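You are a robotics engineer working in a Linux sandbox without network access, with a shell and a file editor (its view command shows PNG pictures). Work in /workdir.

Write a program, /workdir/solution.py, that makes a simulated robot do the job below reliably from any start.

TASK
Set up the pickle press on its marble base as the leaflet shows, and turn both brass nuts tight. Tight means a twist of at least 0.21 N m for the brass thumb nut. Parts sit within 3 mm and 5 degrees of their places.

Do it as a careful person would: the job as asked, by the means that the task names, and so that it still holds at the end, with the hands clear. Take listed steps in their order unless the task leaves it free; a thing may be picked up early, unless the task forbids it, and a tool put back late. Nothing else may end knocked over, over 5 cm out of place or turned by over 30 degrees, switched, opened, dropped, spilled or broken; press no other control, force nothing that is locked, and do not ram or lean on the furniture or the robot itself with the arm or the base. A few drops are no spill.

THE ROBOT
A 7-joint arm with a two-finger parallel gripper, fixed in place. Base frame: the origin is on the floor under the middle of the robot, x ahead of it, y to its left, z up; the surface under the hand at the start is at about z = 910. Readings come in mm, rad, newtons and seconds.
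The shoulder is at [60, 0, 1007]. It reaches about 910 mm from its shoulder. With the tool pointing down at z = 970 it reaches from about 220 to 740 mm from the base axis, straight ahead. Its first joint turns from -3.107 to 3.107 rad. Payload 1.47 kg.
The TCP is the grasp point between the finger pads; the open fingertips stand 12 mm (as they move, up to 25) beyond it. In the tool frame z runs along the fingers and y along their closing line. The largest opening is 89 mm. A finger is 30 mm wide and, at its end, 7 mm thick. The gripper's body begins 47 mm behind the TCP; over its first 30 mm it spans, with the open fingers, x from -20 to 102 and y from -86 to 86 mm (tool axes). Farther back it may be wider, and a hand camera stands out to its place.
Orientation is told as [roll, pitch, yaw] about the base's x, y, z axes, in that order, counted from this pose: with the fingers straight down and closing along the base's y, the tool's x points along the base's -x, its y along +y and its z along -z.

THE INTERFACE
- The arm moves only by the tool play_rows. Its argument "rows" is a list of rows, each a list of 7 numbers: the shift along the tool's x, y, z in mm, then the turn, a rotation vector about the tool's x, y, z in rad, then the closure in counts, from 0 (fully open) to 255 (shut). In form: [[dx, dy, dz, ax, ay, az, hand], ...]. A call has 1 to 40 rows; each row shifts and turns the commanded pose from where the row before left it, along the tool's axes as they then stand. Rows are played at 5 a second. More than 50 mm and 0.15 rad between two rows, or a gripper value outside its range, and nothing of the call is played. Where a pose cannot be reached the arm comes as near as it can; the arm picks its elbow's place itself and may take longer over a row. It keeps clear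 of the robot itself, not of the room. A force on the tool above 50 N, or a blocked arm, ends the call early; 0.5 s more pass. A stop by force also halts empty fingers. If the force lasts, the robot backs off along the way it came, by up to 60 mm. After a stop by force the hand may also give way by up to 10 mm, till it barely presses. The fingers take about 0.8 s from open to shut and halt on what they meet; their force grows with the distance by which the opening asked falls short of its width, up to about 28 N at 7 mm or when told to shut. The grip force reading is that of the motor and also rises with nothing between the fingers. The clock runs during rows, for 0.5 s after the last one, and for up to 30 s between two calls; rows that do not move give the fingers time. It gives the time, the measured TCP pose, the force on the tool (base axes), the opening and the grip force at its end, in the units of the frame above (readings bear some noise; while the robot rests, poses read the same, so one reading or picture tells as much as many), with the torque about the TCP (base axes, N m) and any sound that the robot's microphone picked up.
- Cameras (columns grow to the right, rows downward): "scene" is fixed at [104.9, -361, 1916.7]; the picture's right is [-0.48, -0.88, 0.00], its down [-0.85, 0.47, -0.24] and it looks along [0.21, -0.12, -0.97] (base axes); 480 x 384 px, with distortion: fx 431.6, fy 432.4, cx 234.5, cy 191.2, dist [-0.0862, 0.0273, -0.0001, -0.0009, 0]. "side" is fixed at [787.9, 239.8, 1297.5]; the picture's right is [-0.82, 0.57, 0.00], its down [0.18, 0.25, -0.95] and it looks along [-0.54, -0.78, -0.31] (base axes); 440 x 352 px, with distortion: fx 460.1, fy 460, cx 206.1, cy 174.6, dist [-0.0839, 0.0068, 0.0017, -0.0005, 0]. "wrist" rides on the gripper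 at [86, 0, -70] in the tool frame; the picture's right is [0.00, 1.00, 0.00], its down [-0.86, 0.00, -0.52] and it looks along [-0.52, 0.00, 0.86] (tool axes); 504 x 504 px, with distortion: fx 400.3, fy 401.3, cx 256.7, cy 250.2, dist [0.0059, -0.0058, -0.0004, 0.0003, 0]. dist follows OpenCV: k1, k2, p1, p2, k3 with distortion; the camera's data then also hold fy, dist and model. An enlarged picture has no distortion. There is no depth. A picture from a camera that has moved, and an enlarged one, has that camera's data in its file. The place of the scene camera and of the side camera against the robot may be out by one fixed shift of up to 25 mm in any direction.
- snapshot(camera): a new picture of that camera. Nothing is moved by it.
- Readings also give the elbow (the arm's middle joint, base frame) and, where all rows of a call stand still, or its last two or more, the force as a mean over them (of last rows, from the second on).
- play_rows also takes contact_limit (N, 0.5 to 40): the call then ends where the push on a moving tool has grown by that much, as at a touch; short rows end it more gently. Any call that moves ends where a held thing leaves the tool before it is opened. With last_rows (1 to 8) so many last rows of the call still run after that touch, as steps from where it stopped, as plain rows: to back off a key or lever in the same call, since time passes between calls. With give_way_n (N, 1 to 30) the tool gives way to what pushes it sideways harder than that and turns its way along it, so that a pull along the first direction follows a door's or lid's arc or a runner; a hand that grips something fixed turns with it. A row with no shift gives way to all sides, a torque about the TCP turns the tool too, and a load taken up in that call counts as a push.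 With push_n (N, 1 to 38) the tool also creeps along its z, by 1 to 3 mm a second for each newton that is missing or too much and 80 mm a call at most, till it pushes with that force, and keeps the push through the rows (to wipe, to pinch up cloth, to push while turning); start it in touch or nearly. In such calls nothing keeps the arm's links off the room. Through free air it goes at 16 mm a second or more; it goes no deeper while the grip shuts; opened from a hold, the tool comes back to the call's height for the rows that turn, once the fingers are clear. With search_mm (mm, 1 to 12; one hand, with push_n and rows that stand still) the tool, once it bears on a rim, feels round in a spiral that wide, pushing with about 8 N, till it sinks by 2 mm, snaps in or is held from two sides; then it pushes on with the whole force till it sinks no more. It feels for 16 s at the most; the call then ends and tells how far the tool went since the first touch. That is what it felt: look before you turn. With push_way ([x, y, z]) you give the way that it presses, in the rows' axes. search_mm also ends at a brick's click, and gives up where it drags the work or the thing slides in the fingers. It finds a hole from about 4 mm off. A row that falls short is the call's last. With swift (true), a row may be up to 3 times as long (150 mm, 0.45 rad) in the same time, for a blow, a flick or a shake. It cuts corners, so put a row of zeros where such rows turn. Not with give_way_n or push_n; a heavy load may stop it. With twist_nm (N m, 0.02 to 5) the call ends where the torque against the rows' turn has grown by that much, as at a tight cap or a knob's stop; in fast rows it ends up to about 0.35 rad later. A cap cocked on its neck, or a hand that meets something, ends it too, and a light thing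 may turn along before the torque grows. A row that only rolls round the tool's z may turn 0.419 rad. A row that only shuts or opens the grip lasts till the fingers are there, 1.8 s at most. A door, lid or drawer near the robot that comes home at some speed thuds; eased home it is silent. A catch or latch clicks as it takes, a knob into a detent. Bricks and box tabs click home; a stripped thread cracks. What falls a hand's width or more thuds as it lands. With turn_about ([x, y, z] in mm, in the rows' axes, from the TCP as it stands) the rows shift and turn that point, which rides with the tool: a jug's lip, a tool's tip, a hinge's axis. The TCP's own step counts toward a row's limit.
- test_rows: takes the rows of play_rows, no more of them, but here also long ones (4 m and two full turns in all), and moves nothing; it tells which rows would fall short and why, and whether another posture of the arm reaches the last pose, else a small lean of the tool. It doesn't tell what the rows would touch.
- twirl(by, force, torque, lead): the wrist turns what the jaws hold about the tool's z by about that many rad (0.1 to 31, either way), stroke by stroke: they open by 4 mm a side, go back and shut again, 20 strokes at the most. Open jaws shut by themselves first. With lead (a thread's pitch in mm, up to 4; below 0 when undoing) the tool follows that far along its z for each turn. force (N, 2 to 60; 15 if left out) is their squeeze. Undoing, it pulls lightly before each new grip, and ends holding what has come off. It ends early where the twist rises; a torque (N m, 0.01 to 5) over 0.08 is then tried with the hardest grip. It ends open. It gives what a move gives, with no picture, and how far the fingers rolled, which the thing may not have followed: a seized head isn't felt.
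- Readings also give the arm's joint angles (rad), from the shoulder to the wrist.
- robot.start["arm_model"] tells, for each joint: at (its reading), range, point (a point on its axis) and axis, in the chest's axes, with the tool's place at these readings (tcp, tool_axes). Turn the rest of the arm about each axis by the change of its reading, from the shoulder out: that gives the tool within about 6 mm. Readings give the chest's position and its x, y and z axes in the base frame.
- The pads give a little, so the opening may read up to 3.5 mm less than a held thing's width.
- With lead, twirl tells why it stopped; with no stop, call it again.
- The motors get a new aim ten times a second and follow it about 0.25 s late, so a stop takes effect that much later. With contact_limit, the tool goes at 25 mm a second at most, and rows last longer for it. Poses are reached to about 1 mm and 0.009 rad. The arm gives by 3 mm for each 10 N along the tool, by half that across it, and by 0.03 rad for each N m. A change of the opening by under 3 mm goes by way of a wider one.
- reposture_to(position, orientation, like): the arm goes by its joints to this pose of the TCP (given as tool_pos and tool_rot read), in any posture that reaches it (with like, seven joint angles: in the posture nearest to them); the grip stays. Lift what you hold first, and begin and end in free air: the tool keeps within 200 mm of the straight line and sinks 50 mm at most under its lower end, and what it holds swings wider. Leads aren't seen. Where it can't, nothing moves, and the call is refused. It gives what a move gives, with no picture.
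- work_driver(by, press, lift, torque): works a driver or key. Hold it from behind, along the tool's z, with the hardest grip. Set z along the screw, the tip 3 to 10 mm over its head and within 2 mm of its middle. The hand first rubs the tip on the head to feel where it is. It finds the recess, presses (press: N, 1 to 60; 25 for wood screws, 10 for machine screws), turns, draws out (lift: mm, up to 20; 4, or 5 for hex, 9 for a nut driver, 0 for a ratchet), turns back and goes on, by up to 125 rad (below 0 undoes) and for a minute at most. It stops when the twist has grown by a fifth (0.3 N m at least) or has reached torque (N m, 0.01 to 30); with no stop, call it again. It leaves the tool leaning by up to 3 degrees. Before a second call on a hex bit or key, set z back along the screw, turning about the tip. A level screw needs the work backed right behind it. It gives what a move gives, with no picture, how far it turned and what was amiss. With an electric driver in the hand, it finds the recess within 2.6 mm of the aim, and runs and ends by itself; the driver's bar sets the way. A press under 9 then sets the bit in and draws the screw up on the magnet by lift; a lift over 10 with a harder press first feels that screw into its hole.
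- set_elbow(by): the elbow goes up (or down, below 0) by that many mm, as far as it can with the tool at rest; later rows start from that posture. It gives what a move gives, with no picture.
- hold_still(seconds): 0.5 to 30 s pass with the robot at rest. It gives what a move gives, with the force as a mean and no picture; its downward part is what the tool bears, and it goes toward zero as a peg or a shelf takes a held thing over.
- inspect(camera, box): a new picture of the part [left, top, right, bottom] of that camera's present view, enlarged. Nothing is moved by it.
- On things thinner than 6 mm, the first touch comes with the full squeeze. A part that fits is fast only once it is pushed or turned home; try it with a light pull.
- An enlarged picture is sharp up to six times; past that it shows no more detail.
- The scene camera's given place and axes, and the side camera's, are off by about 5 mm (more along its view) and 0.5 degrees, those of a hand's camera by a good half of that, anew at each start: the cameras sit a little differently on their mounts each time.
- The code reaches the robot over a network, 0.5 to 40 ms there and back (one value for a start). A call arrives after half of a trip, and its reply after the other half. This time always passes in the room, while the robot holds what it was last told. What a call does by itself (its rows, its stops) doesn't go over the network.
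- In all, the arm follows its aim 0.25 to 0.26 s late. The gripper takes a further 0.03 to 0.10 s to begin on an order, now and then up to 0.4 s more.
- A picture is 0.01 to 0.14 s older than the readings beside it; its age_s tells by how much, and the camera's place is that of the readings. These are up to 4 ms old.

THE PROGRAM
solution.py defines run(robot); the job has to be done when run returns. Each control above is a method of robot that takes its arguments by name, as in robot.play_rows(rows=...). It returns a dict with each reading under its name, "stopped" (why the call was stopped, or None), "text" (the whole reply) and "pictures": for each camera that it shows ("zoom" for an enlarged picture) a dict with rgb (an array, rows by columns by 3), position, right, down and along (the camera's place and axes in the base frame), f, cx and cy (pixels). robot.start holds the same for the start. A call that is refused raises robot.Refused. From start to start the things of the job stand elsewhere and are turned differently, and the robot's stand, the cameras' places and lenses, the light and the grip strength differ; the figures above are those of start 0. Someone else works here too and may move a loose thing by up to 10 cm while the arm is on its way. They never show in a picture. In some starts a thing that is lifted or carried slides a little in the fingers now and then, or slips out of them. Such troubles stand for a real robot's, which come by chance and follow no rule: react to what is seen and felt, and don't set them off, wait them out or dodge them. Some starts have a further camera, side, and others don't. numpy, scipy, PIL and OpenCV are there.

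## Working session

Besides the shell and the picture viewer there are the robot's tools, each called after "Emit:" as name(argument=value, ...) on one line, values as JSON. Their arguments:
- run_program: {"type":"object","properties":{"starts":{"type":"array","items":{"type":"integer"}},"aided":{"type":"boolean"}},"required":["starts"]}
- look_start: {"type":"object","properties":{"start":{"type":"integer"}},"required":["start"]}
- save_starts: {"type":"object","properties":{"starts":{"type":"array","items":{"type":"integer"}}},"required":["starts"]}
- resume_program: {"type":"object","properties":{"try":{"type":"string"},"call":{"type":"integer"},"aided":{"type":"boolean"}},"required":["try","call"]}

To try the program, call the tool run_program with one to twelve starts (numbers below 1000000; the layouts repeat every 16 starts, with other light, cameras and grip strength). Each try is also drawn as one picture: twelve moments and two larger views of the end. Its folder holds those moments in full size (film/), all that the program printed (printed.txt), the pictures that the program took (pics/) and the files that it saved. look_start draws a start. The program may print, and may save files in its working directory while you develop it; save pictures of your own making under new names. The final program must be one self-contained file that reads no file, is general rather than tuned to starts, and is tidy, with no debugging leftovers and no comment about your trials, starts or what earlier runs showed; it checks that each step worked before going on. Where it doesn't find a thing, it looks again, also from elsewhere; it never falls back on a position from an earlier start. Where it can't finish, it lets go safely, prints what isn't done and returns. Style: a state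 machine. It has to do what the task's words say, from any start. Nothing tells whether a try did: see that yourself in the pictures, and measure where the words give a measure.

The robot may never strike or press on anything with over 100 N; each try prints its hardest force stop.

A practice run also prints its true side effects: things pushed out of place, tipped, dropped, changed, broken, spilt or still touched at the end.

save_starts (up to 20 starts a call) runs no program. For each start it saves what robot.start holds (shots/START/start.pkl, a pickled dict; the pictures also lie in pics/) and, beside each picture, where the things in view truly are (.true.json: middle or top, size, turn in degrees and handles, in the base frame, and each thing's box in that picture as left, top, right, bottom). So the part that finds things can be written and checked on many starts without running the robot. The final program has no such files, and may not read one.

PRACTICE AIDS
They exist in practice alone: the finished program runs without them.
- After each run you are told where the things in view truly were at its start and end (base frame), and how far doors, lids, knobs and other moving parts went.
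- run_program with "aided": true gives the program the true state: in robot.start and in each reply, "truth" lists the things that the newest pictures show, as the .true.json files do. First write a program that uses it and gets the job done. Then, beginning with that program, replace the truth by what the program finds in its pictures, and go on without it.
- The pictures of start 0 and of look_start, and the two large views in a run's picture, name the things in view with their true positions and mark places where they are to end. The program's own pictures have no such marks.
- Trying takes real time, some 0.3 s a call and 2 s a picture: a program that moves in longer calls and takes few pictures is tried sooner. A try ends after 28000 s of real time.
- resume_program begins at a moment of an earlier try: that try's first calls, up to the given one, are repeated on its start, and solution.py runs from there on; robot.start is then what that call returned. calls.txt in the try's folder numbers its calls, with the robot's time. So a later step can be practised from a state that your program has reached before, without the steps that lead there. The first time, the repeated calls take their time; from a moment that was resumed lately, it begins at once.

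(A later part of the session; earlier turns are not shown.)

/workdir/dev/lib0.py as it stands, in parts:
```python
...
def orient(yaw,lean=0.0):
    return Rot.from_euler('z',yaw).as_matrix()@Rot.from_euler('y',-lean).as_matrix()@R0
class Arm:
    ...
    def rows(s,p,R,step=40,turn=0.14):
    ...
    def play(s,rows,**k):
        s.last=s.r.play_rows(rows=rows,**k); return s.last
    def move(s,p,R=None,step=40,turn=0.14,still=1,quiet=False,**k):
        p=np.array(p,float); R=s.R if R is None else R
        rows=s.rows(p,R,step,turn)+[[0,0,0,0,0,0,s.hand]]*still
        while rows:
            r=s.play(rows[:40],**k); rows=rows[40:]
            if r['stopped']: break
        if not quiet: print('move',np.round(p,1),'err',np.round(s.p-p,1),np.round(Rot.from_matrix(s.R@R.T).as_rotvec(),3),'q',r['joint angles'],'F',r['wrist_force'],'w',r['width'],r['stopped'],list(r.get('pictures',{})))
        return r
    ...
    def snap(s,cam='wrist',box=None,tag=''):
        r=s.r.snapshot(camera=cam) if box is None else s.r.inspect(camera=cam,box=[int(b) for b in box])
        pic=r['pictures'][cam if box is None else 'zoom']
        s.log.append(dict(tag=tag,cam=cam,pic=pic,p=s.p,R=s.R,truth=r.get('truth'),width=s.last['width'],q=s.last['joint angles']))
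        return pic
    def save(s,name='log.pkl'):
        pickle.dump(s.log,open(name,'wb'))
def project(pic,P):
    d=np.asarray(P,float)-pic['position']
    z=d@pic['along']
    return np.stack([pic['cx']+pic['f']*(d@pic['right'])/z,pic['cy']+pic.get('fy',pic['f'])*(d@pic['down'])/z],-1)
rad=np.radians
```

View /tmp/m.png

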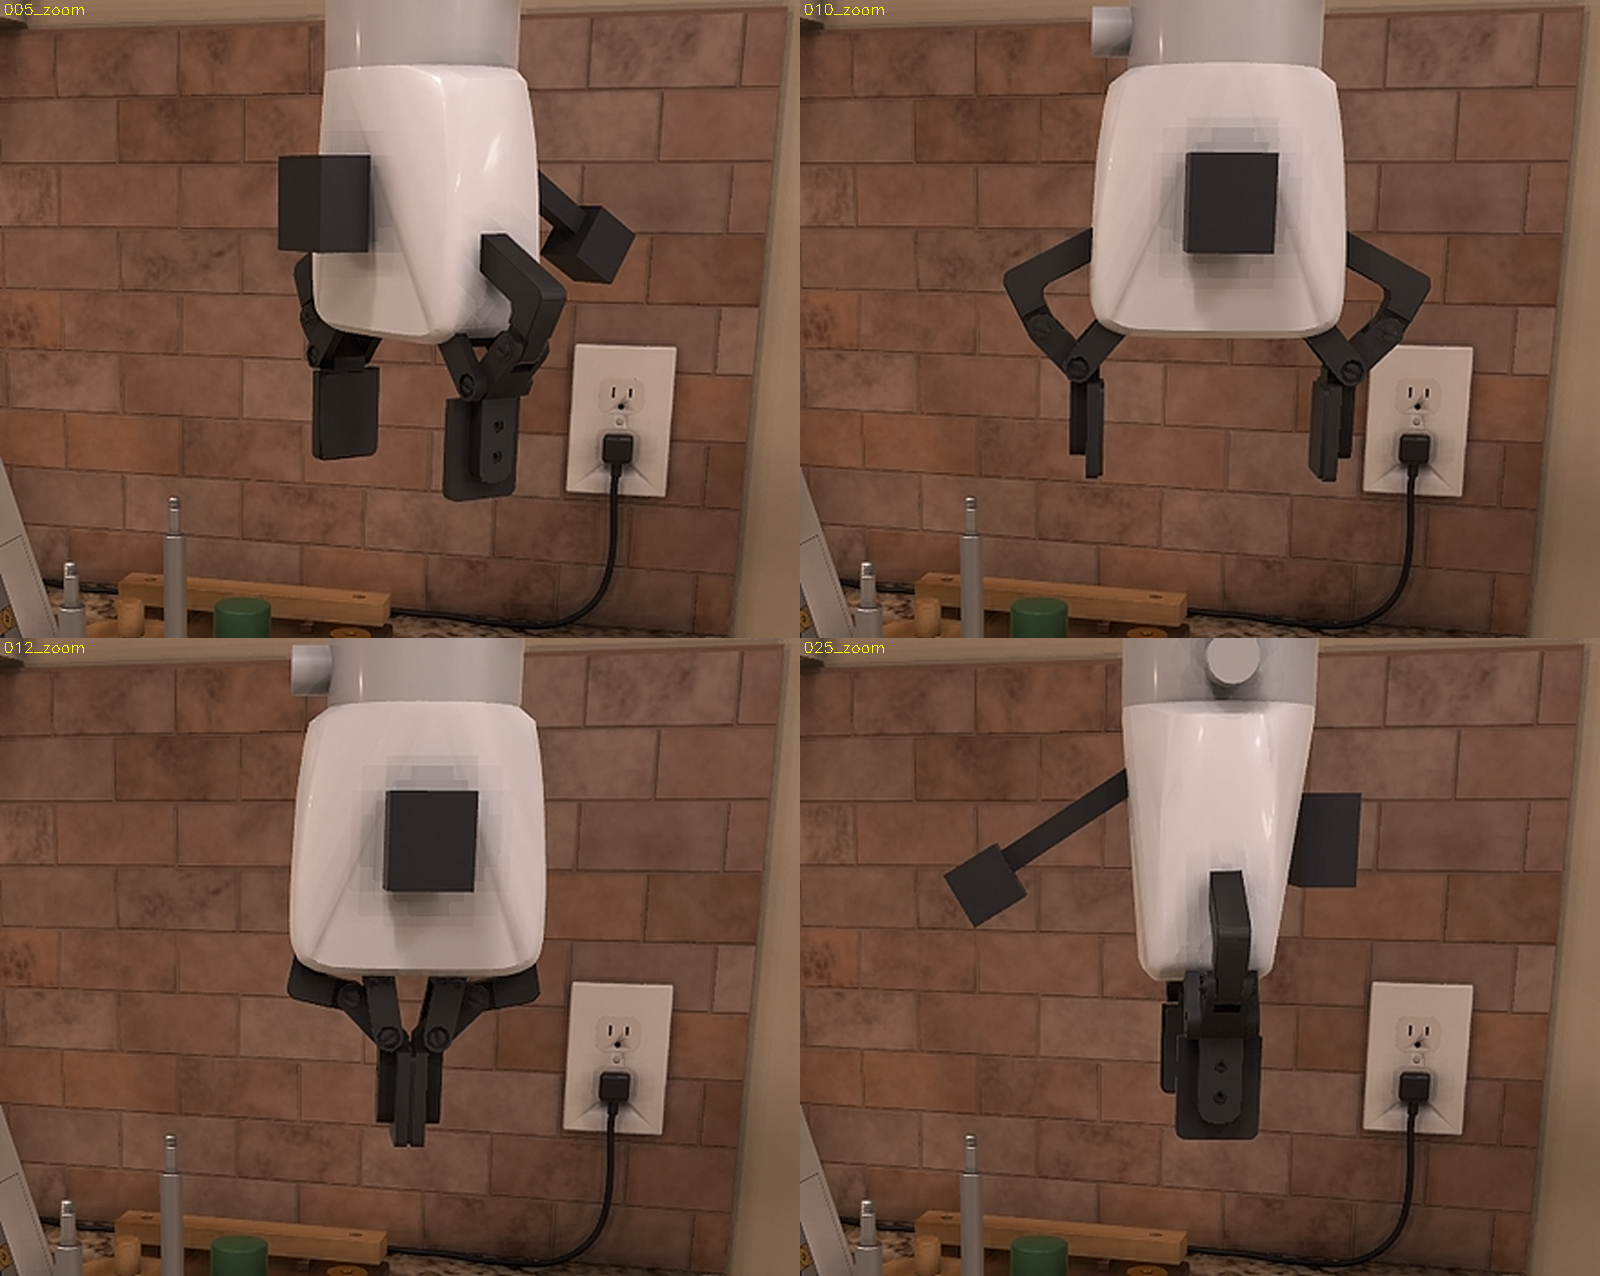

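View /tmp/m2.png

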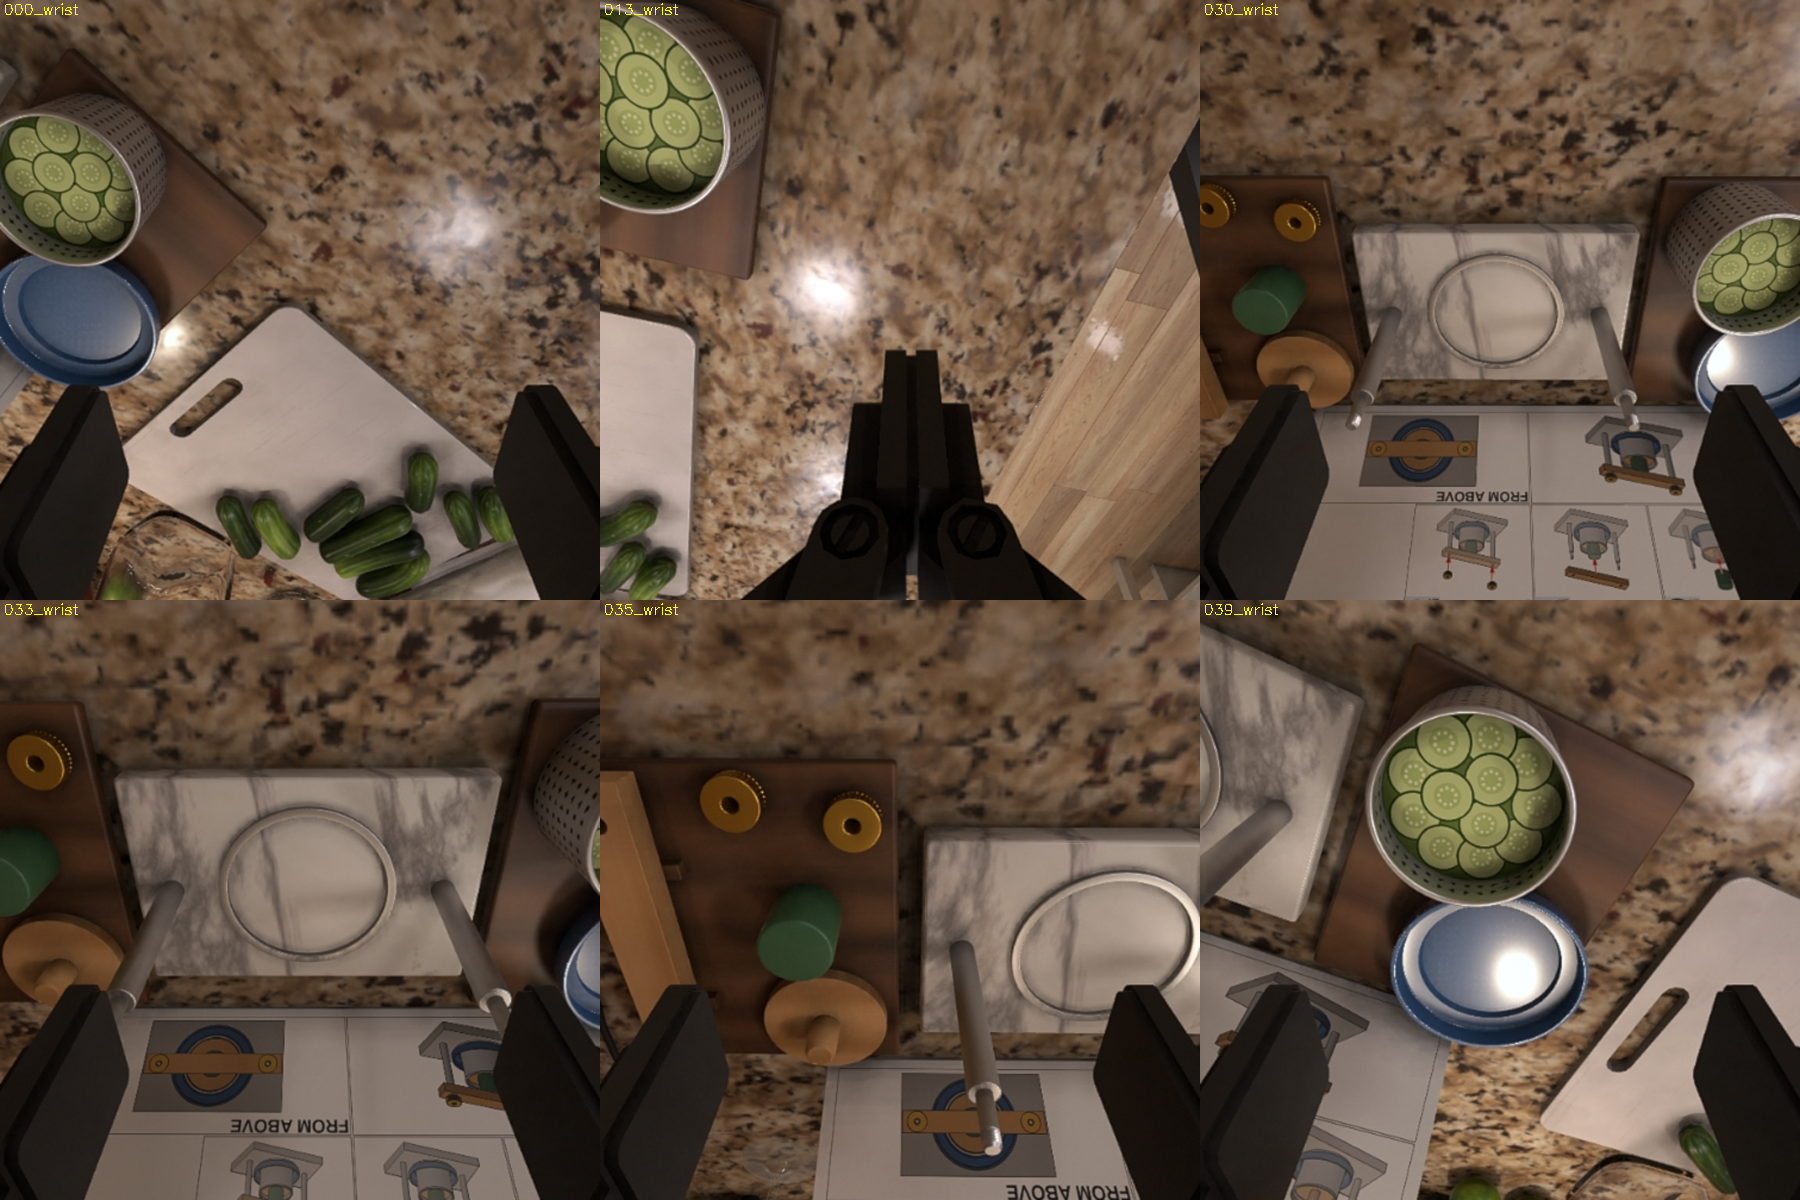

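```bash
cd /workdir; cat > /tmp/b.py <<'E'
import pickle, numpy as np, sys
sys.path.insert(0,'dev')
from lib0 import *
np.set_printoptions(precision=4,suppress=True,linewidth=200)
L=pickle.load(open('runs/004_start3/log.pkl','rb'))
st=pickle.load(open('shots/3/start.pkl','rb'))
m=st['arm_model']
def fk(q):
    p=np.array(m['tcp']); R=np.array(m['tool_axes']).T
    for i in reversed(range(7)):
        r=Rot.from_rotvec(np.array(m['axis'][i])*(q[i]-m['at'][i])).as_matrix()
        p=r@(p-m['point'][i])+m['point'][i]; R=r@R
    return p+[0,0,1007],R
for e in L:
    p,R=fk(e['q'])
    s=f"fk-read {np.round(p-e['p'],1)} {Rot.from_matrix(R@e['R'].T).as_rotvec()}"
    if e['cam']=='wrist':
        c=e['pic']
        s+=f" cam {np.round(e['R'].T@(c['position']-e['p']),2)} {e['R'].T@c['along']} {e['R'].T@c['right']}"
    print(s)
print(m)
E
python3 /tmp/b.py; cat runs/004_start3/calls.txt | head -20
```

```text
fk-read [-0.1 -0.  -0.7] [ 0.0013  0.0007 -0.0007]
fk-read [-0.1 -0.  -0.7] [ 0.0013  0.0007 -0.0007]
fk-read [-0.7 -0.4 -0.5] [ 0.0025  0.0016 -0.0016]
fk-read [-0.7 -0.4 -0.5] [ 0.0025  0.0016 -0.0016]
fk-read [-0.7 -0.4 -0.4] [ 0.0025  0.0016 -0.0016]
fk-read [-0.7 -0.4 -0.4] [ 0.0025  0.0016 -0.0016] cam [ 86.16  -0.52 -69.73] [-0.5184  0.0016  0.8552] [-0.0002  1.     -0.002 ]
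fk-read [ 0.1 -0.2 -0.4] [-0.0005  0.0012 -0.0002]
fk-read [ 0.1 -0.2 -0.4] [-0.0005  0.0012 -0.0002]
fk-read [ 0.3  0.5 -0.3] [0.0008 0.001  0.0022] cam [ 86.2    0.47 -70.1 ] [-0.5163  0.      0.8565] [0.0014 1.     0.0008]
fk-read [ 0.8  0.3 -0.6] [ 0.0016 -0.0003  0.0015] cam [ 85.99   0.58 -69.98] [-0.5162  0.0003  0.8565] [0.0009 1.     0.0001]
fk-read [-0.2  0.1  0.8] [-0.0014 -0.0005  0.0006] cam [ 85.91   0.29 -69.8 ] [-0.5168  0.0005  0.8562] [ 0.001   1.     -0.0001]
fk-read [ 0.4  0.3 -0. ] [-0.0009  0.0002 -0.    ] cam [ 86.2    0.53 -69.87] [-0.5158 -0.0006  0.8566] [-0.0006  1.      0.0003]
{'at': [-0.44366, -0.03351, 0.01117, 1.43693, 0.0007, 1.73817, 2.70893], 'range': [[-3.05433, 3.05433], [-2.02458, 2.05949], [-3.05433, 3.05433], [-0.05236, 3.15905], [-3.05433, 3.05433], [-1.65806, 3.10669], [-3.05433, 3.05433]], 'point': [[60.0, 0.0, 0.0], [60.0, 0.0, 0.0], [51.1, 4.2, 292.8], [98.8, -17.8, 294.6], [393.7, -153.8, 428.1], [393.7, -153.8, 428.1], [462.7, -185.7, 331.1]], 'axis': [[0.0, 0.0, 1.0], [0.4292, 0.9032, 0.0], [-0.0303, 0.0144, 0.9994], [0.4191, 0.9079, -0.0004], [0.8953, -0.4132, 0.1666], [0.419, 0.908, 0.0004], [0.0001, 0.0003, -1.0]], 'slides': [False, False, False, False, False, False, False], 'tcp': [462.7, -185.6, 181.3], 'tool_axes': [[-1.0, -0.0003, -0.0001], [-0.0003, 1.0, 0.0003], [0.0001, 0.0003, -1.0]]}
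1 1.4 s play_rows
2 2.5 s play_rows
3 3.5 s play_rows
4 3.5 s snapshot
5 3.6 s inspect
6 5.1 s play_rows
7 6.7 s play_rows
8 6.7 s snapshot
9 6.7 s inspect
10 8.3 s play_rows
11 8.3 s inspect
12 8.4 s snapshot
13 9.3 s play_rows
14 10.2 s play_rows
15 11.2 s play_rows
16 12.1 s play_rows
17 13.1 s play_rows
18 14.2 s play_rows
19 16.2 s play_rows
20 18.1 s play_rows
```

```bash
cd /workdir; cat > dev/e2.py <<'E'
def run(robot):
    a=Arm(robot)
    np.set_printoptions(precision=4,suppress=True,linewidth=200)
    def look(T,yaw,lean,d,tag,zoom=None):
        R=orient(rad(yaw),rad(lean))
        along=R@np.array([-0.517,0,0.856]); cam=np.array(T)-d*along
        p=cam-R@np.array([86,0,-70.])
        a.move([*a.p[:2],max(a.p[2],1120)],quiet=True)
        n=int(abs(rad(yaw)-a.yaw)//1.5)+1
        p0=a.p
        for i in range(1,n+1):
            pi=p0+(p-p0)*i/n; pi[2]=max(pi[2],1120)
            a.move(pi,orient(a.yaw+(rad(yaw)-a.yaw)*i/n,rad(lean)),quiet=True)
        a.yaw=rad(yaw)
        a.move(p,R)
        a.snap(tag=tag)
        for P,s in (zoom or []):
            c=project(a.log[-1]['pic'] if False else [e for e in a.log if e['tag']==tag][0]['pic'],P)
            c=np.clip(c,s,503-s)
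            a.snap('wrist',[c[0]-s,c[1]-s,c[0]+s,c[1]+s],tag=tag+'z')
    a.yaw=0
    T=[290,-380,910]
    for i,(yaw,lean) in enumerate([(-30,0),(30,0),(90,0),(150,0),(200,-10),(100,15),(20,-20),(-20,20)]):
        look(T,yaw,lean,350,f'cal{i}')
    # small moves
    R=orient(rad(-40))
    a.move([340,-450,1110],R)
    def cp():
        c=a.snap(tag='small'); 
        return c['position']-a.R@[86,0,-70.]
    for d in ([0,0,0],[0,0,0],[1,0,0],[1,0,0],[0,1,0],[0,-0.5,0],[0,0,0.5],[0,0,10],[0,0,10],[5,0,0],[0,0,-20]):
        p0=a.p
        r=a.play([[*d,0,0,0,0]])
        c=a.snap(tag='small')
        print(d,'read',np.round(R.T@(a.p-p0),2),r['tool_pos'],r['tool_rot'],c['position'],c['along'],r['joint angles'])
    a.save()
E
cat dev/lib0.py dev/e2.py > solution.py
```

```text
(no output)
```

Emit:
run_program(starts=[3])

```text
start 3: the program ran to its end; ended at 47 s after 56 calls; force stops 0; side effects: none; picture: runs/005_start3/film.png
truly, at the start (base frame, mm): press base middle [389.0, -502.0, 985.0], turned -135.0 degrees; drip dish middle [594.0, -370.0, 934.0], turned -135.0 degrees; cucumber basket middle [472.0, -330.0, 955.0], turned -135.0 degrees; wooden pressing plate middle [312.0, -672.0, 940.0], turned -135.0 degrees; green pressing block middle [248.0, -616.0, 942.0], turned -135.0 degrees; cross bar middle [196.0, -695.0, 939.0], turned -45.0 degrees; brass thumb nut middle [226.0, -549.0, 930.0], turned -135.0 degrees; brass thumb nut middle [175.0, -584.0, 930.0], turned -1.0 degrees; dish board middle [537.0, -353.0, 916.0], turned -135.0 degrees; pickling cucumber middle [795.0, -68.0, 934.0], turned -177.0 degrees
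truly, at the end (base frame, mm): press base middle [389.0, -502.0, 985.0], turned -135.0 degrees; drip dish middle [594.0, -370.0, 934.0], turned -135.0 degrees; cucumber basket middle [472.0, -330.0, 955.0], turned -135.0 degrees; wooden pressing plate middle [312.0, -672.0, 940.0], turned -135.0 degrees; green pressing block middle [248.0, -616.0, 942.0], turned -135.0 degrees; cross bar middle [196.0, -695.0, 939.0], turned -45.0 degrees; brass thumb nut middle [226.0, -549.0, 930.0], turned -135.0 degrees; brass thumb nut middle [175.0, -584.0, 930.0], turned -1.0 degrees; pickle press leaflet middle [544.0, -615.0, 1055.0], turned -135.0 degrees; dish board middle [537.0, -353.0, 916.0], turned -135.0 degrees; bar board middle [241.0, -650.0, 920.0], turned -135.0 degrees; bowl cupboard drawer middle [237.0, -484.0, 786.0], slid to 0.0 (shut 0.0, open 475.0); blender plug middle [-53.0, -562.0, 1060.0], turned 135.0 degrees; blender cord middle [153.0, -765.0, 925.0]; nearly spent towel roll middle [613.0, -714.0, 932.0], turned -127.0 degrees; wine glass middle [410.0, -860.0, 1032.0], turned -135.0 degrees
truly, parts that move: bowl cupboard drawer slides from 0 (shut) to 475 (open) mm: 0 at the start, 0 to 0 on the way, 0 at the end; cancel button slides from 0 (shut) to 2 (open) mm: -0 at the start, -0 to -0 on the way, -0 at the end; browning dial turns from 0 (shut) to 250 (open) degrees: 0 at the start, 0 to 0 on the way, 0 at the end
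279.9 -383.7 1158.2] err [-0.1 -0.8  0.1] [ 0.005 -0.002  0.001] q [-0.365, 0.0, -0.499, 1.508, -0.328, 1.752, 1.888] F [-0.1, 0.3, -0.8] w 88.8 None []
move [ 132.4 -322.6 1093.3] err [-0.3 -1.4 -0.7] [-0.002  0.003 -0.001] q [-0.675, -0.827, -0.592, 2.311, -0.183, 1.311, 2.361] F [-0.1, 0.0, 0.0] w 88.8 None []
move [ 340. -450. 1110.] err [ 2.4  0.1 -2.6] [ 0.003 -0.008  0.003] q [-0.539, 0.236, -0.569, 1.384, 0.134, 1.557, 2.738] F [0.3, 0.0, -0.2] w 88.8 None []
[0, 0, 0] read [ 0.14  0.01 -0.4 ] [342.3, -449.8, 1107.8] [0.007, -0.005, -0.695] [ 276.  -394.5 1177.4] [ 0.404  -0.3287 -0.8537] [-0.539, 0.234, -0.569, 1.386, 0.134, 1.555, 2.738]
[0, 0, 0] read [ 0.08 -0.06  0.  ] [342.2, -449.8, 1107.8] [0.007, -0.005, -0.695] [ 276.  -394.5 1177.5] [ 0.404  -0.3287 -0.8537] [-0.539, 0.234, -0.569, 1.386, 0.133, 1.555, 2.738]
[1, 0, 0] read [ 1.46 -1.22 -0.8 ] [340.3, -449.8, 1108.6] [0.007, -0.005, -0.695] [ 274.  -394.5 1178.1] [ 0.4041 -0.3291 -0.8535] [-0.541, 0.23, -0.571, 1.388, 0.133, 1.557, 2.735]
[1, 0, 0] read [ 1.46 -1.22 -0.9 ] [338.4, -449.8, 1109.5] [0.007, -0.005, -0.695] [ 272.2 -394.6 1179. ] [ 0.4041 -0.3291 -0.8534] [-0.541, 0.227, -0.572, 1.389, 0.131, 1.559, 2.733]
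[0, 1, 0] read [ 0.53  1.25 -0.1 ] [338.8, -448.5, 1109.6] [0.007, -0.005, -0.695] [ 272.6 -393.1 1179.2] [ 0.404  -0.3283 -0.8538] [-0.538, 0.223, -0.571, 1.393, 0.127, 1.559, 2.737]
[0, -0.5, 0] read [ 0.08 -0.06 -1.4 ] [338.7, -448.5, 1111.0] [0.007, -0.005, -0.695] [ 272.5 -393.3 1180.3] [ 0.4045 -0.3291 -0.8533] [-0.539, 0.223, -0.572, 1.389, 0.129, 1.56, 2.737]
[0, 0, 0.5] read [ 0.86 -0.07  1.3 ] [338.0, -448.0, 1109.7] [0.007, -0.005, -0.695] [ 271.7 -392.6 1179. ] [ 0.4036 -0.3282 -0.8541] [-0.536, 0.218, -0.572, 1.398, 0.126, 1.557, 2.737]
[0, 0, 10] read [-0.14 -0.01  8.6 ] [338.1, -448.1, 1101.1] [0.007, -0.005, -0.695] [ 271.7 -392.7 1170.9] [ 0.4046 -0.3289 -0.8533] [-0.532, 0.211, -0.571, 1.431, 0.122, 1.529, 2.738]
[0, 0, 10] read [ 0.14  0.01 11.3 ] [338.0, -448.0, 1089.8] [0.007, -0.005, -0.695] [ 271.7 -392.7 1159.2] [ 0.4046 -0.3285 -0.8534] [-0.525, 0.204, -0.571, 1.473, 0.119, 1.494, 2.74]
[5, 0, 0] read [4.52 1.03 0.3 ] [335.2, -444.3, 1089.5] [0.007, -0.005, -0.695] [ 269.2 -389.1 1158.8] [ 0.4043 -0.3282 -0.8537] [-0.518, 0.185, -0.571, 1.496, 0.108, 1.487, 2.745]
[0, 0, -20] read [ -0.46  -0.4  -20.9 ] [335.3, -444.9, 1110.4] [0.006, -0.002, -0.695] [ 269.5 -389.8 1180.8] [ 0.4014 -0.3278 -0.8552] [-0.529, 0.206, -0.574, 1.41, 0.117, 1.559, 2.74]
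```

```bash
cd /workdir; cat > dev/e3.py <<'E'
def run(robot):
    a=Arm(robot)
    np.set_printoptions(precision=4,suppress=True,linewidth=200)
    R=orient(rad(-40))
    a.move([340,-450,1110],R)
    p00=a.p; cum=np.zeros(3)
    def step(rows,**k):
        nonlocal cum
        p0=a.p
        r=a.play([[*d,0,0,0,0] for d in rows],**k)
        cum+=np.sum(rows,0)
        print(rows if len(rows)<3 else (rows[0],len(rows)),k,'step',np.round(R.T@(a.p-p0),1),'cumerr',np.round(R.T@(a.p-p00)-cum,1),r['tool_rot'],r['joint angles'],r['time_s'])
    for i in range(6): step([[1,0,0]])
    for i in range(6): step([[0,0,1]])
    for i in range(4): step([[0.01,0,0]])
    for i in range(3): step([[3,0,0]]); step([[-3,0,0]])
    for i in range(3): step([[0,3,0]]+[[0,0,0]]*5); step([[0,-3,0]]+[[0,0,0]]*5)
    for i in range(3): step([[0,0.5,0]]*6); step([[0,-0.5,0]]*6)
    for i in range(4): step([[0,0,1]],contact_limit=3)
    for i in range(3): step([[0,0,20]]); step([[0,0,-20]])
    for i in range(2): step([[0,0,0]]*10)
    r=robot.hold_still(seconds=2); print(r['text'])
E
cat dev/lib0.py dev/e3.py > solution.py
cat > /tmp/ba.py <<'E'
import pickle, numpy as np, sys
sys.path.insert(0,'dev')
from lib0 import *
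from scipy.optimize import least_squares
np.set_printoptions(precision=4,suppress=True,linewidth=200)
L=[e for e in pickle.load(open('runs/005_start3/log.pkl','rb')) if e['tag'].startswith('cal')]
sift=cv2.SIFT_create(contrastThreshold=0.02)
def rays(pic,uv):
    K=np.array([[pic['f'],0,pic['cx']],[0,pic.get('fy',pic['f']),pic['cy']],[0,0,1]])
    n=cv2.undistortPoints(np.float64(uv).reshape(-1,1,2),K,np.array(pic.get('dist',np.zeros(5)))).reshape(-1,2)
    return np.c_[n,np.ones(len(n))]
def axes(pic): return np.stack([pic['right'],pic['down'],pic['along']],1)
F=[]
for e in L:
    g=cv2.cvtColor(e['pic']['rgb'],cv2.COLOR_RGB2GRAY)
    k,d=sift.detectAndCompute(g,None); uv=np.array([p.pt for p in k])-0.25
    F.append((rays(e['pic'],uv),d))
def hit(C,A,r,z):
    d=r@A.T; return C+d*((z-C[2])/d[:,2])[:,None]
M=[]
for i in range(len(L)):
  for j in range(i):
    m=cv2.BFMatcher().knnMatch(F[i][1],F[j][1],k=2)
    ij=np.array([(a.queryIdx,a.trainIdx) for a,b in m if a.distance<0.8*b.distance])
    ri,rj=F[i][0][ij[:,0]],F[j][0][ij[:,1]]
    a=hit(L[i]['pic']['position'],axes(L[i]['pic']),ri,910); b=hit(L[j]['pic']['position'],axes(L[j]['pic']),rj,910)
    ok=np.linalg.norm(a-b,axis=1)<20
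    if ok.sum()<10: continue
    H,inl=cv2.findHomography(a[ok,:2],b[ok,:2],cv2.RANSAC,1.0); inl=inl.ravel()>0
    M.append((i,j,ri[ok][inl],rj[ok][inl])); print(i,j,inl.sum(),np.median((a-b)[ok][inl],0))
def res(x,mode):
    P=[]
    for e in L:
        pic=e['pic']
        if mode==0: C,A=pic['position'],axes(pic)
        else:
            A=e['R']@np.array([[0,1,0],[-0.856,0,-0.517],[-0.517,0,0.856]]).T; C=e['p']+e['R']@[86,0,-70]
        P.append((C+A@x[:3],A@Rot.from_rotvec(x[3:6]).as_matrix()))
    return np.concatenate([(hit(*P[i],ri,x[6])-hit(*P[j],rj,x[6]))[:,:2].ravel() for i,j,ri,rj in M])
for mode in (0,1):
    s=least_squares(res,[0,0,0,0,0,0,910],args=(mode,),loss='soft_l1',f_scale=0.5,x_scale=[1,1,1,.003,.003,.003,1])
    print(mode,s.x,np.std(s.fun))
    o=0
    for i,j,ri,rj in M:
        r=s.fun[o:o+2*len(ri)].reshape(-1,2); o+=2*len(ri); print((i,j),np.round(r.mean(0),2),end=' ')
    print()
E
python3 /tmp/ba.py
```

```text
1 0 625 [-1.0561 -1.7751  0.    ]
2 0 500 [-0.5447 -4.1223  0.    ]
2 1 506 [ 0.4285 -2.2532  0.    ]
3 0 502 [ 1.7709 -4.2164  0.    ]
3 1 325 [ 2.6592 -2.3037  0.    ]
3 2 535 [ 2.2835 -0.0823  0.    ]
4 0 741 [ 2.8993 -3.1146  0.    ]
4 1 514 [ 3.9031 -1.3101  0.    ]
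4 2 558 [3.4508 1.0053 0.    ]
4 3 802 [1.166  1.1204 0.    ]
5 0 306 [ 1.2377 -5.0125  0.    ]
5 1 255 [ 2.1521 -2.9777  0.    ]
5 2 543 [ 1.7743 -0.8635  0.    ]
5 3 626 [-0.5222 -0.7785  0.    ]
5 4 398 [-1.7319 -1.835   0.    ]
6 0 837 [-1.0959 -1.0992  0.    ]
6 1 753 [-0.0934  0.6627  0.    ]
6 2 661 [-0.5298  2.9119  0.    ]
6 3 632 [-2.7839  3.0489  0.    ]
6 4 845 [-3.9521  2.0034  0.    ]
6 5 383 [-2.2661  3.7452  0.    ]
7 0 597 [-0.5575 -0.0583  0.    ]
7 1 306 [0.7341 1.6275 0.    ]
7 2 259 [0.3229 4.0699 0.    ]
7 3 266 [-2.3196  4.178   0.    ]
7 4 315 [-3.3006  2.9237  0.    ]
7 5 203 [-1.7068  5.0894  0.    ]
7 6 402 [0.7918 0.9517 0.    ]
0 [ -1.3381   0.7442   1.0972  -0.0018  -0.0004  -0.0025 909.7852] 0.31308669830797586
(1, 0) [ 0.47 -0.08] (2, 0) [ 0.22 -0.25] (2, 1) [-0.28 -0.16] (3, 0) [0.19 0.13] (3, 1) [-0.34  0.27] (3, 2) [-0.04  0.37] (4, 0) [ 0.15 -0.17] (4, 1) [-0.34 -0.06] (4, 2) [-0.09  0.09] (4, 3) [-0.02 -0.28] (5, 0) [ 0.17 -0.15] (5, 1) [-0.35  0.01] (5, 2) [-0.03  0.19] (5, 3) [-0.02 -0.22] (5, 4) [0.02 0.07] (6, 0) [0.15 0.1 ] (6, 1) [-0.33  0.16] (6, 2) [-0.07  0.32] (6, 3) [-0.03 -0.03] (6, 4) [-0.    0.24] (6, 5) [-0.01  0.19] (7, 0) [0.17 0.01] (7, 1) [-0.12  0.08] (7, 2) [0.14 0.27] (7, 3) [ 0.07 -0.07] (7, 4) [0.13 0.17] (7, 5) [0.16 0.2 ] (7, 6) [ 0.11 -0.08] 
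1 [ -0.5288   0.7867   2.3018  -0.0019  -0.0026   0.0004 910.1811] 0.33572480015777656
(1, 0) [-0.16 -0.03] (2, 0) [-0.12  0.39] (2, 1) [-0.01  0.36] (3, 0) [-0.32 -0.05] (3, 1) [-0.23 -0.05] (3, 2) [-0.18 -0.44] (4, 0) [-0.    0.22] (4, 1) [0.15 0.25] (4, 2) [ 0.12 -0.15] (4, 3) [0.34 0.32] (5, 0) [-0.12  0.16] (5, 1) [-0.07  0.14] (5, 2) [ 0.03 -0.21] (5, 3) [0.18 0.22] (5, 4) [-0.14 -0.09] (6, 0) [-0.15 -0.03] (6, 1) [ 0.01 -0.03] (6, 2) [-0.   -0.41] (6, 3) [0.17 0.05] (6, 4) [-0.17 -0.27] (6, 5) [ 0.02 -0.19] (7, 0) [-0.41  0.37] (7, 1) [-0.15  0.37] (7, 2) [-0.11  0.03] (7, 3) [-0.05  0.45] (7, 4) [-0.35  0.07] (7, 5) [-0.13  0.29] (7, 6) [-0.17  0.43] 
```

Emit:
run_program(starts=[3])

```text
start 3: the program ran to its end; ended at 55 s after 48 calls; force stops 0; side effects: none; picture: runs/006_start3/film.png
truly, at the start (base frame, mm): press base middle [389.0, -502.0, 985.0], turned -135.0 degrees; drip dish middle [594.0, -370.0, 934.0], turned -135.0 degrees; cucumber basket middle [472.0, -330.0, 955.0], turned -135.0 degrees; wooden pressing plate middle [312.0, -672.0, 940.0], turned -135.0 degrees; green pressing block middle [248.0, -616.0, 942.0], turned -135.0 degrees; cross bar middle [196.0, -695.0, 939.0], turned -45.0 degrees; brass thumb nut middle [226.0, -549.0, 930.0], turned -135.0 degrees; brass thumb nut middle [175.0, -584.0, 930.0], turned -1.0 degrees; dish board middle [537.0, -353.0, 916.0], turned -135.0 degrees; pickling cucumber middle [795.0, -68.0, 934.0], turned -177.0 degrees
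truly, at the end (base frame, mm): press base middle [389.0, -502.0, 985.0], turned -135.0 degrees; drip dish middle [594.0, -370.0, 934.0], turned -135.0 degrees; cucumber basket middle [472.0, -330.0, 955.0], turned -135.0 degrees; wooden pressing plate middle [312.0, -672.0, 940.0], turned -135.0 degrees; green pressing block middle [248.0, -616.0, 942.0], turned -135.0 degrees; cross bar middle [196.0, -695.0, 939.0], turned -45.0 degrees; brass thumb nut middle [226.0, -549.0, 930.0], turned -135.0 degrees; brass thumb nut middle [175.0, -584.0, 930.0], turned -1.0 degrees; pickle press leaflet middle [544.0, -615.0, 1055.0], turned -135.0 degrees; dish board middle [537.0, -353.0, 916.0], turned -135.0 degrees; bar board middle [241.0, -650.0, 920.0], turned -135.0 degrees; bowl cupboard drawer middle [237.0, -484.0, 786.0], slid to 0.0 (shut 0.0, open 475.0); blender cord middle [153.0, -765.0, 925.0]; blender plug middle [-53.0, -562.0, 1060.0], turned 135.0 degrees; nearly spent towel roll middle [613.0, -714.0, 932.0], turned -127.0 degrees; wine glass middle [410.0, -860.0, 1032.0], turned -135.0 degrees
truly, parts that move: bowl cupboard drawer slides from 0 (shut) to 475 (open) mm: 0 at the start, 0 to 0 on the way, 0 at the end; cancel button slides from 0 (shut) to 2 (open) mm: -0 at the start, -0 to -0 on the way, -0 at the end
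2.78] 36.3
([0, 0.5, 0], 6) {} step [ 0.7  3.7 -0.1] cumerr [-0.9 -0.6 -1.1] [-0.002, -0.003, -0.696] [-0.733, 0.178, -0.319, 1.44, 0.056, 1.529, 2.787] 38.0
([0, -0.5, 0], 6) {} step [ 0. -2.  0.] cumerr [-0.8  0.5 -1.1] [-0.002, -0.003, -0.696] [-0.737, 0.182, -0.321, 1.436, 0.056, 1.529, 2.782] 39.8
[[0, 0, 1]] {'contact_limit': 3} step [-1.3 -0.3  1.5] cumerr [-2.1  0.2 -0.6] [-0.002, -0.002, -0.696] [-0.737, 0.185, -0.321, 1.436, 0.058, 1.527, 2.782] 40.5
[[0, 0, 1]] {'contact_limit': 3} step [0.3 0.2 0.8] cumerr [-1.7  0.4 -0.8] [-0.002, -0.002, -0.696] [-0.737, 0.183, -0.321, 1.44, 0.058, 1.524, 2.782] 41.2
[[0, 0, 1]] {'contact_limit': 3} step [-0.2 -1.3  0.7] cumerr [-1.9 -0.8 -1.1] [-0.002, -0.002, -0.696] [-0.737, 0.183, -0.323, 1.442, 0.058, 1.522, 2.78] 42.0
[[0, 0, 1]] {'contact_limit': 3} step [0.1 0.2 1.1] cumerr [-1.9 -0.6 -1. ] [-0.002, -0.002, -0.696] [-0.737, 0.183, -0.323, 1.447, 0.058, 1.518, 2.78] 42.7
[[0, 0, 20]] {} step [ 1.7 -0.4 20.1] cumerr [-0.1 -1.  -0.9] [-0.002, -0.003, -0.696] [-0.731, 0.166, -0.323, 1.524, 0.052, 1.456, 2.782] 43.5
[[0, 0, -20]] {} step [ -1.2   1.2 -18.1] cumerr [-1.3  0.2  1. ] [-0.002, -0.002, -0.696] [-0.731, 0.18, -0.326, 1.456, 0.056, 1.513, 2.782] 44.2
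[[0, 0, 20]] {} step [ 1.  -0.4 19.7] cumerr [-0.3 -0.2  0.7] [-0.002, -0.002, -0.696] [-0.726, 0.166, -0.326, 1.529, 0.054, 1.452, 2.784] 45.1
[[0, 0, -20]] {} step [  0.2  -0.9 -19.6] cumerr [-0.2 -1.1  1.1] [-0.002, -0.002, -0.696] [-0.728, 0.176, -0.332, 1.463, 0.056, 1.511, 2.78] 45.8
[[0, 0, 20]] {} step [-0.6  1.2 18. ] cumerr [-0.8  0.  -0.9] [-0.002, -0.003, -0.696] [-0.723, 0.168, -0.332, 1.525, 0.054, 1.456, 2.782] 46.6
[[0, 0, -20]] {} step [ -0.9  -0.8 -20.2] cumerr [-1.7 -0.8 -1.1] [-0.002, -0.002, -0.696] [-0.726, 0.185, -0.335, 1.445, 0.059, 1.52, 2.78] 47.3
([0, 0, 0], 10) {} step [-0.2  0.4 -0.6] cumerr [-1.9 -0.3 -1.7] [-0.002, -0.002, -0.696] [-0.726, 0.183, -0.335, 1.443, 0.059, 1.52, 2.78] 49.9
([0, 0, 0], 10) {} step [0. 0. 0.] cumerr [-1.9 -0.3 -1.7] [-0.002, -0.002, -0.696] [-0.726, 0.183, -0.335, 1.443, 0.059, 1.52, 2.78] 52.4
time_s: 54.9
tool_pos: [336.5, -446.6, 1100.6]
tool_rot: [-0.002, -0.002, -0.696]
wrist_force: [-0.7, -0.9, 1.0]
mean force: [-0.06, 0.03, 0.04]
wrist_torque: [-0.01, 0.02, -0.01]
width: 88.8
gripper_force: 0.0
joint angles: [-0.726, 0.183, -0.335, 1.443, 0.059, 1.52, 2.78]
elbow: [125.0, -79.9, 1283.3]
chest position: [-0.1, 0.1, 1007.0]
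chest axes: [[1.0, 0.0, 0.0], [0.0, 1.0, 0.0], [0.0, 0.0, 1.0]]
```

```bash
cd /workdir; cat runs/006_start3/printed.txt
```

```text
move [ 340. -450. 1110.] err [-0.1  1.  -1.1] [-0.003 -0.     0.002] q [-0.745, 0.204, -0.314, 1.391, 0.063, 1.552, 2.784] F [0.0, -0.3, 0.0] w 88.8 None []
[[1, 0, 0]] {} step [ 0.   0.5 -0.1] cumerr [-1.   0.5 -0.1] [-0.002, -0.003, -0.696] [-0.745, 0.204, -0.314, 1.393, 0.063, 1.552, 2.784] 3.3
[[1, 0, 0]] {} step [ 1.   0.2 -0.2] cumerr [-1.   0.7 -0.3] [-0.002, -0.002, -0.696] [-0.745, 0.201, -0.314, 1.398, 0.061, 1.552, 2.784] 4.0
[[1, 0, 0]] {} step [ 1.2  0.  -0.7] cumerr [-0.8  0.8 -1. ] [-0.002, -0.002, -0.696] [-0.744, 0.195, -0.314, 1.401, 0.059, 1.552, 2.784] 4.8
[[1, 0, 0]] {} step [1.3 0.2 0.1] cumerr [-0.5  0.9 -0.9] [-0.002, -0.003, -0.696] [-0.744, 0.192, -0.314, 1.407, 0.059, 1.55, 2.784] 5.5
[[1, 0, 0]] {} step [ 0.7 -0.2  0.1] cumerr [-0.7  0.7 -0.8] [-0.002, -0.002, -0.696] [-0.744, 0.188, -0.314, 1.41, 0.058, 1.55, 2.784] 6.2
[[1, 0, 0]] {} step [ 1.2 -1.2 -0.4] cumerr [-0.6 -0.5 -1.2] [-0.002, -0.003, -0.696] [-0.744, 0.185, -0.316, 1.414, 0.058, 1.548, 2.782] 7.0
[[0, 0, 1]] {} step [0.1 0.2 1.1] cumerr [-0.5 -0.3 -1.1] [-0.002, -0.002, -0.696] [-0.744, 0.185, -0.316, 1.417, 0.056, 1.546, 2.782] 7.7
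[[0, 0, 1]] {} step [-1.   0.1  1.1] cumerr [-1.5 -0.2 -1. ] [-0.002, -0.002, -0.696] [-0.744, 0.187, -0.316, 1.417, 0.058, 1.545, 2.782] 8.5
[[0, 0, 1]] {} step [-0.1 -0.1  0.9] cumerr [-1.6 -0.3 -1.1] [-0.002, -0.003, -0.696] [-0.744, 0.187, -0.316, 1.421, 0.058, 1.541, 2.782] 9.2
[[0, 0, 1]] {} step [ 0.6 -0.1  1.6] cumerr [-1.  -0.4 -0.5] [-0.002, -0.002, -0.696] [-0.744, 0.183, -0.316, 1.429, 0.056, 1.534, 2.782] 9.9
[[0, 0, 1]] {} step [-0.2 -1.2  1.1] cumerr [-1.2 -1.6 -0.4] [-0.002, -0.002, -0.696] [-0.744, 0.185, -0.318, 1.431, 0.058, 1.532, 2.78] 10.7
[[0, 0, 1]] {} step [-0.   0.1 -0.1] cumerr [-1.2 -1.4 -1.5] [-0.002, -0.002, -0.696] [-0.744, 0.183, -0.316, 1.431, 0.056, 1.532, 2.78] 11.4
[[0.01, 0, 0]] {} step [-0.1 -0.1  0. ] cumerr [-1.3 -1.5 -1.5] [-0.002, -0.003, -0.696] [-0.744, 0.183, -0.316, 1.431, 0.056, 1.532, 2.78] 12.2
[[0.01, 0, 0]] {} step [0. 0. 0.] cumerr [-1.3 -1.5 -1.5] [-0.002, -0.003, -0.696] [-0.744, 0.183, -0.316, 1.431, 0.056, 1.532, 2.78] 12.9
[[0.01, 0, 0]] {} step [0. 0. 0.] cumerr [-1.3 -1.5 -1.5] [-0.002, -0.003, -0.696] [-0.744, 0.183, -0.316, 1.431, 0.056, 1.532, 2.78] 13.7
[[0.01, 0, 0]] {} step [0. 0. 0.] cumerr [-1.3 -1.5 -1.5] [-0.002, -0.002, -0.696] [-0.744, 0.183, -0.316, 1.431, 0.056, 1.532, 2.78] 14.4
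[[3, 0, 0]] {} step [3.8 0.3 1.7] cumerr [-0.5 -1.2  0.2] [-0.002, -0.003, -0.696] [-0.742, 0.169, -0.318, 1.456, 0.052, 1.524, 2.78] 15.1
[[-3, 0, 0]] {} step [-3.  -0.3  0. ] cumerr [-0.4 -1.4  0.2] [-0.002, -0.002, -0.696] [-0.744, 0.182, -0.318, 1.44, 0.056, 1.527, 2.78] 15.9
[[3, 0, 0]] {} step [ 2.   0.4 -0.3] cumerr [-1.4 -1.  -0.1] [-0.002, -0.003, -0.696] [-0.742, 0.173, -0.318, 1.45, 0.054, 1.524, 2.78] 16.6
[[-3, 0, 0]] {} step [-2.6 -0.3 -0.8] cumerr [-1.  -1.3 -0.9] [-0.002, -0.002, -0.696] [-0.742, 0.183, -0.318, 1.435, 0.056, 1.531, 2.78] 17.4
[[3, 0, 0]] {} step [2.3 0.1 0. ] cumerr [-1.8 -1.3 -0.9] [-0.002, -0.003, -0.696] [-0.742, 0.175, -0.318, 1.445, 0.054, 1.527, 2.78] 18.1
[[-3, 0, 0]] {} step [-2.9 -0.3  1.1] cumerr [-1.6 -1.6  0.2] [-0.002, -0.002, -0.696] [-0.742, 0.185, -0.318, 1.435, 0.058, 1.529, 2.78] 18.9
([0, 3, 0], 6) {} step [ 1.1  3.3 -0.6] cumerr [-0.6 -1.3 -0.4] [-0.002, -0.003, -0.696] [-0.737, 0.178, -0.316, 1.443, 0.054, 1.527, 2.786] 20.6
([0, -3, 0], 6) {} step [-0.  -3.1 -0.3] cumerr [-0.6 -1.4 -0.7] [-0.002, -0.003, -0.696] [-0.742, 0.182, -0.319, 1.438, 0.056, 1.529, 2.78] 22.3
([0, 3, 0], 6) {} step [-0.   3.3  0.1] cumerr [-0.6 -1.2 -0.6] [-0.002, -0.002, -0.696] [-0.737, 0.178, -0.318, 1.443, 0.054, 1.527, 2.786] 24.1
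([0, -3, 0], 6) {} step [-1.1 -2.4  0. ] cumerr [-1.7 -0.5 -0.6] [-0.002, -0.003, -0.696] [-0.74, 0.183, -0.319, 1.435, 0.058, 1.529, 2.782] 25.8
([0, 3, 0], 6) {} step [ 0.1  2.1 -0.9] cumerr [-1.6 -1.4 -1.5] [-0.002, -0.002, -0.696] [-0.737, 0.182, -0.318, 1.433, 0.056, 1.532, 2.786] 27.6
([0, -3, 0], 6) {} step [ 1.1 -3.3  1. ] cumerr [-0.4 -1.7 -0.5] [-0.002, -0.002, -0.696] [-0.742, 0.182, -0.321, 1.436, 0.056, 1.529, 2.779] 29.3
([0, 0.5, 0], 6) {} step [ 0.2  3.1 -0.3] cumerr [-0.3 -1.6 -0.8] [-0.002, -0.003, -0.696] [-0.737, 0.176, -0.318, 1.443, 0.054, 1.527, 2.786] 31.0
([0, -0.5, 0], 6) {} step [ 0.1 -2.3  0.2] cumerr [-0.1 -0.9 -0.6] [-0.002, -0.002, -0.696] [-0.738, 0.18, -0.321, 1.44, 0.056, 1.527, 2.78] 32.8
([0, 0.5, 0], 6) {} step [-1.   3.5 -0.5] cumerr [-1.2 -0.4 -1.1] [-0.002, -0.002, -0.696] [-0.735, 0.18, -0.318, 1.438, 0.056, 1.531, 2.787] 34.5
([0, -0.5, 0], 6) {} step [-0.4 -3.8  0.1] cumerr [-1.6 -1.2 -1. ] [-0.002, -0.002, -0.696] [-0.74, 0.185, -0.321, 1.431, 0.058, 1.532, 2.78] 36.3
([0, 0.5, 0], 6) {} step [ 0.7  3.7 -0.1] cumerr [-0.9 -0.6 -1.1] [-0.002, -0.003, -0.696] [-0.733, 0.178, -0.319, 1.44, 0.056, 1.529, 2.787] 38.0
([0, -0.5, 0], 6) {} step [ 0. -2.  0.] cumerr [-0.8  0.5 -1.1] [-0.002, -0.003, -0.696] [-0.737, 0.182, -0.321, 1.436, 0.056, 1.529, 2.782] 39.8
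[[0, 0, 1]] {'contact_limit': 3} step [-1.3 -0.3  1.5] cumerr [-2.1  0.2 -0.6] [-0.002, -0.002, -0.696] [-0.737, 0.185, -0.321, 1.436, 0.058, 1.527, 2.782] 40.5
[[0, 0, 1]] {'contact_limit': 3} step [0.3 0.2 0.8] cumerr [-1.7  0.4 -0.8] [-0.002, -0.002, -0.696] [-0.737, 0.183, -0.321, 1.44, 0.058, 1.524, 2.782] 41.2
[[0, 0, 1]] {'contact_limit': 3} step [-0.2 -1.3  0.7] cumerr [-1.9 -0.8 -1.1] [-0.002, -0.002, -0.696] [-0.737, 0.183, -0.323, 1.442, 0.058, 1.522, 2.78] 42.0
[[0, 0, 1]] {'contact_limit': 3} step [0.1 0.2 1.1] cumerr [-1.9 -0.6 -1. ] [-0.002, -0.002, -0.696] [-0.737, 0.183, -0.323, 1.447, 0.058, 1.518, 2.78] 42.7
[[0, 0, 20]] {} step [ 1.7 -0.4 20.1] cumerr [-0.1 -1.  -0.9] [-0.002, -0.003, -0.696] [-0.731, 0.166, -0.323, 1.524, 0.052, 1.456, 2.782] 43.5
[[0, 0, -20]] {} step [ -1.2   1.2 -18.1] cumerr [-1.3  0.2  1. ] [-0.002, -0.002, -0.696] [-0.731, 0.18, -0.326, 1.456, 0.056, 1.513, 2.782] 44.2
[[0, 0, 20]] {} step [ 1.  -0.4 19.7] cumerr [-0.3 -0.2  0.7] [-0.002, -0.002, -0.696] [-0.726, 0.166, -0.326, 1.529, 0.054, 1.452, 2.784] 45.1
[[0, 0, -20]] {} step [  0.2  -0.9 -19.6] cumerr [-0.2 -1.1  1.1] [-0.002, -0.002, -0.696] [-0.728, 0.176, -0.332, 1.463, 0.056, 1.511, 2.78] 45.8
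[[0, 0, 20]] {} step [-0.6  1.2 18. ] cumerr [-0.8  0.  -0.9] [-0.002, -0.003, -0.696] [-0.723, 0.168, -0.332, 1.525, 0.054, 1.456, 2.782] 46.6
[[0, 0, -20]] {} step [ -0.9  -0.8 -20.2] cumerr [-1.7 -0.8 -1.1] [-0.002, -0.002, -0.696] [-0.726, 0.185, -0.335, 1.445, 0.059, 1.52, 2.78] 47.3
([0, 0, 0], 10) {} step [-0.2  0.4 -0.6] cumerr [-1.9 -0.3 -1.7] [-0.002, -0.002, -0.696] [-0.726, 0.183, -0.335, 1.443, 0.059, 1.52, 2.78] 49.9
([0, 0, 0], 10) {} step [0. 0. 0.] cumerr [-1.9 -0.3 -1.7] [-0.002, -0.002, -0.696] [-0.726, 0.183, -0.335, 1.443, 0.059, 1.52, 2.78] 52.4
time_s: 54.9
tool_pos: [336.5, -446.6, 1100.6]
tool_rot: [-0.002, -0.002, -0.696]
wrist_force: [-0.7, -0.9, 1.0]
mean force: [-0.06, 0.03, 0.04]
wrist_torque: [-0.01, 0.02, -0.01]
width: 88.8
gripper_force: 0.0
joint angles: [-0.726, 0.183, -0.335, 1.443, 0.059, 1.52, 2.78]
elbow: [125.0, -79.9, 1283.3]
chest position: [-0.1, 0.1, 1007.0]
chest axes: [[1.0, 0.0, 0.0], [0.0, 1.0, 0.0], [0.0, 0.0, 1.0]]
```

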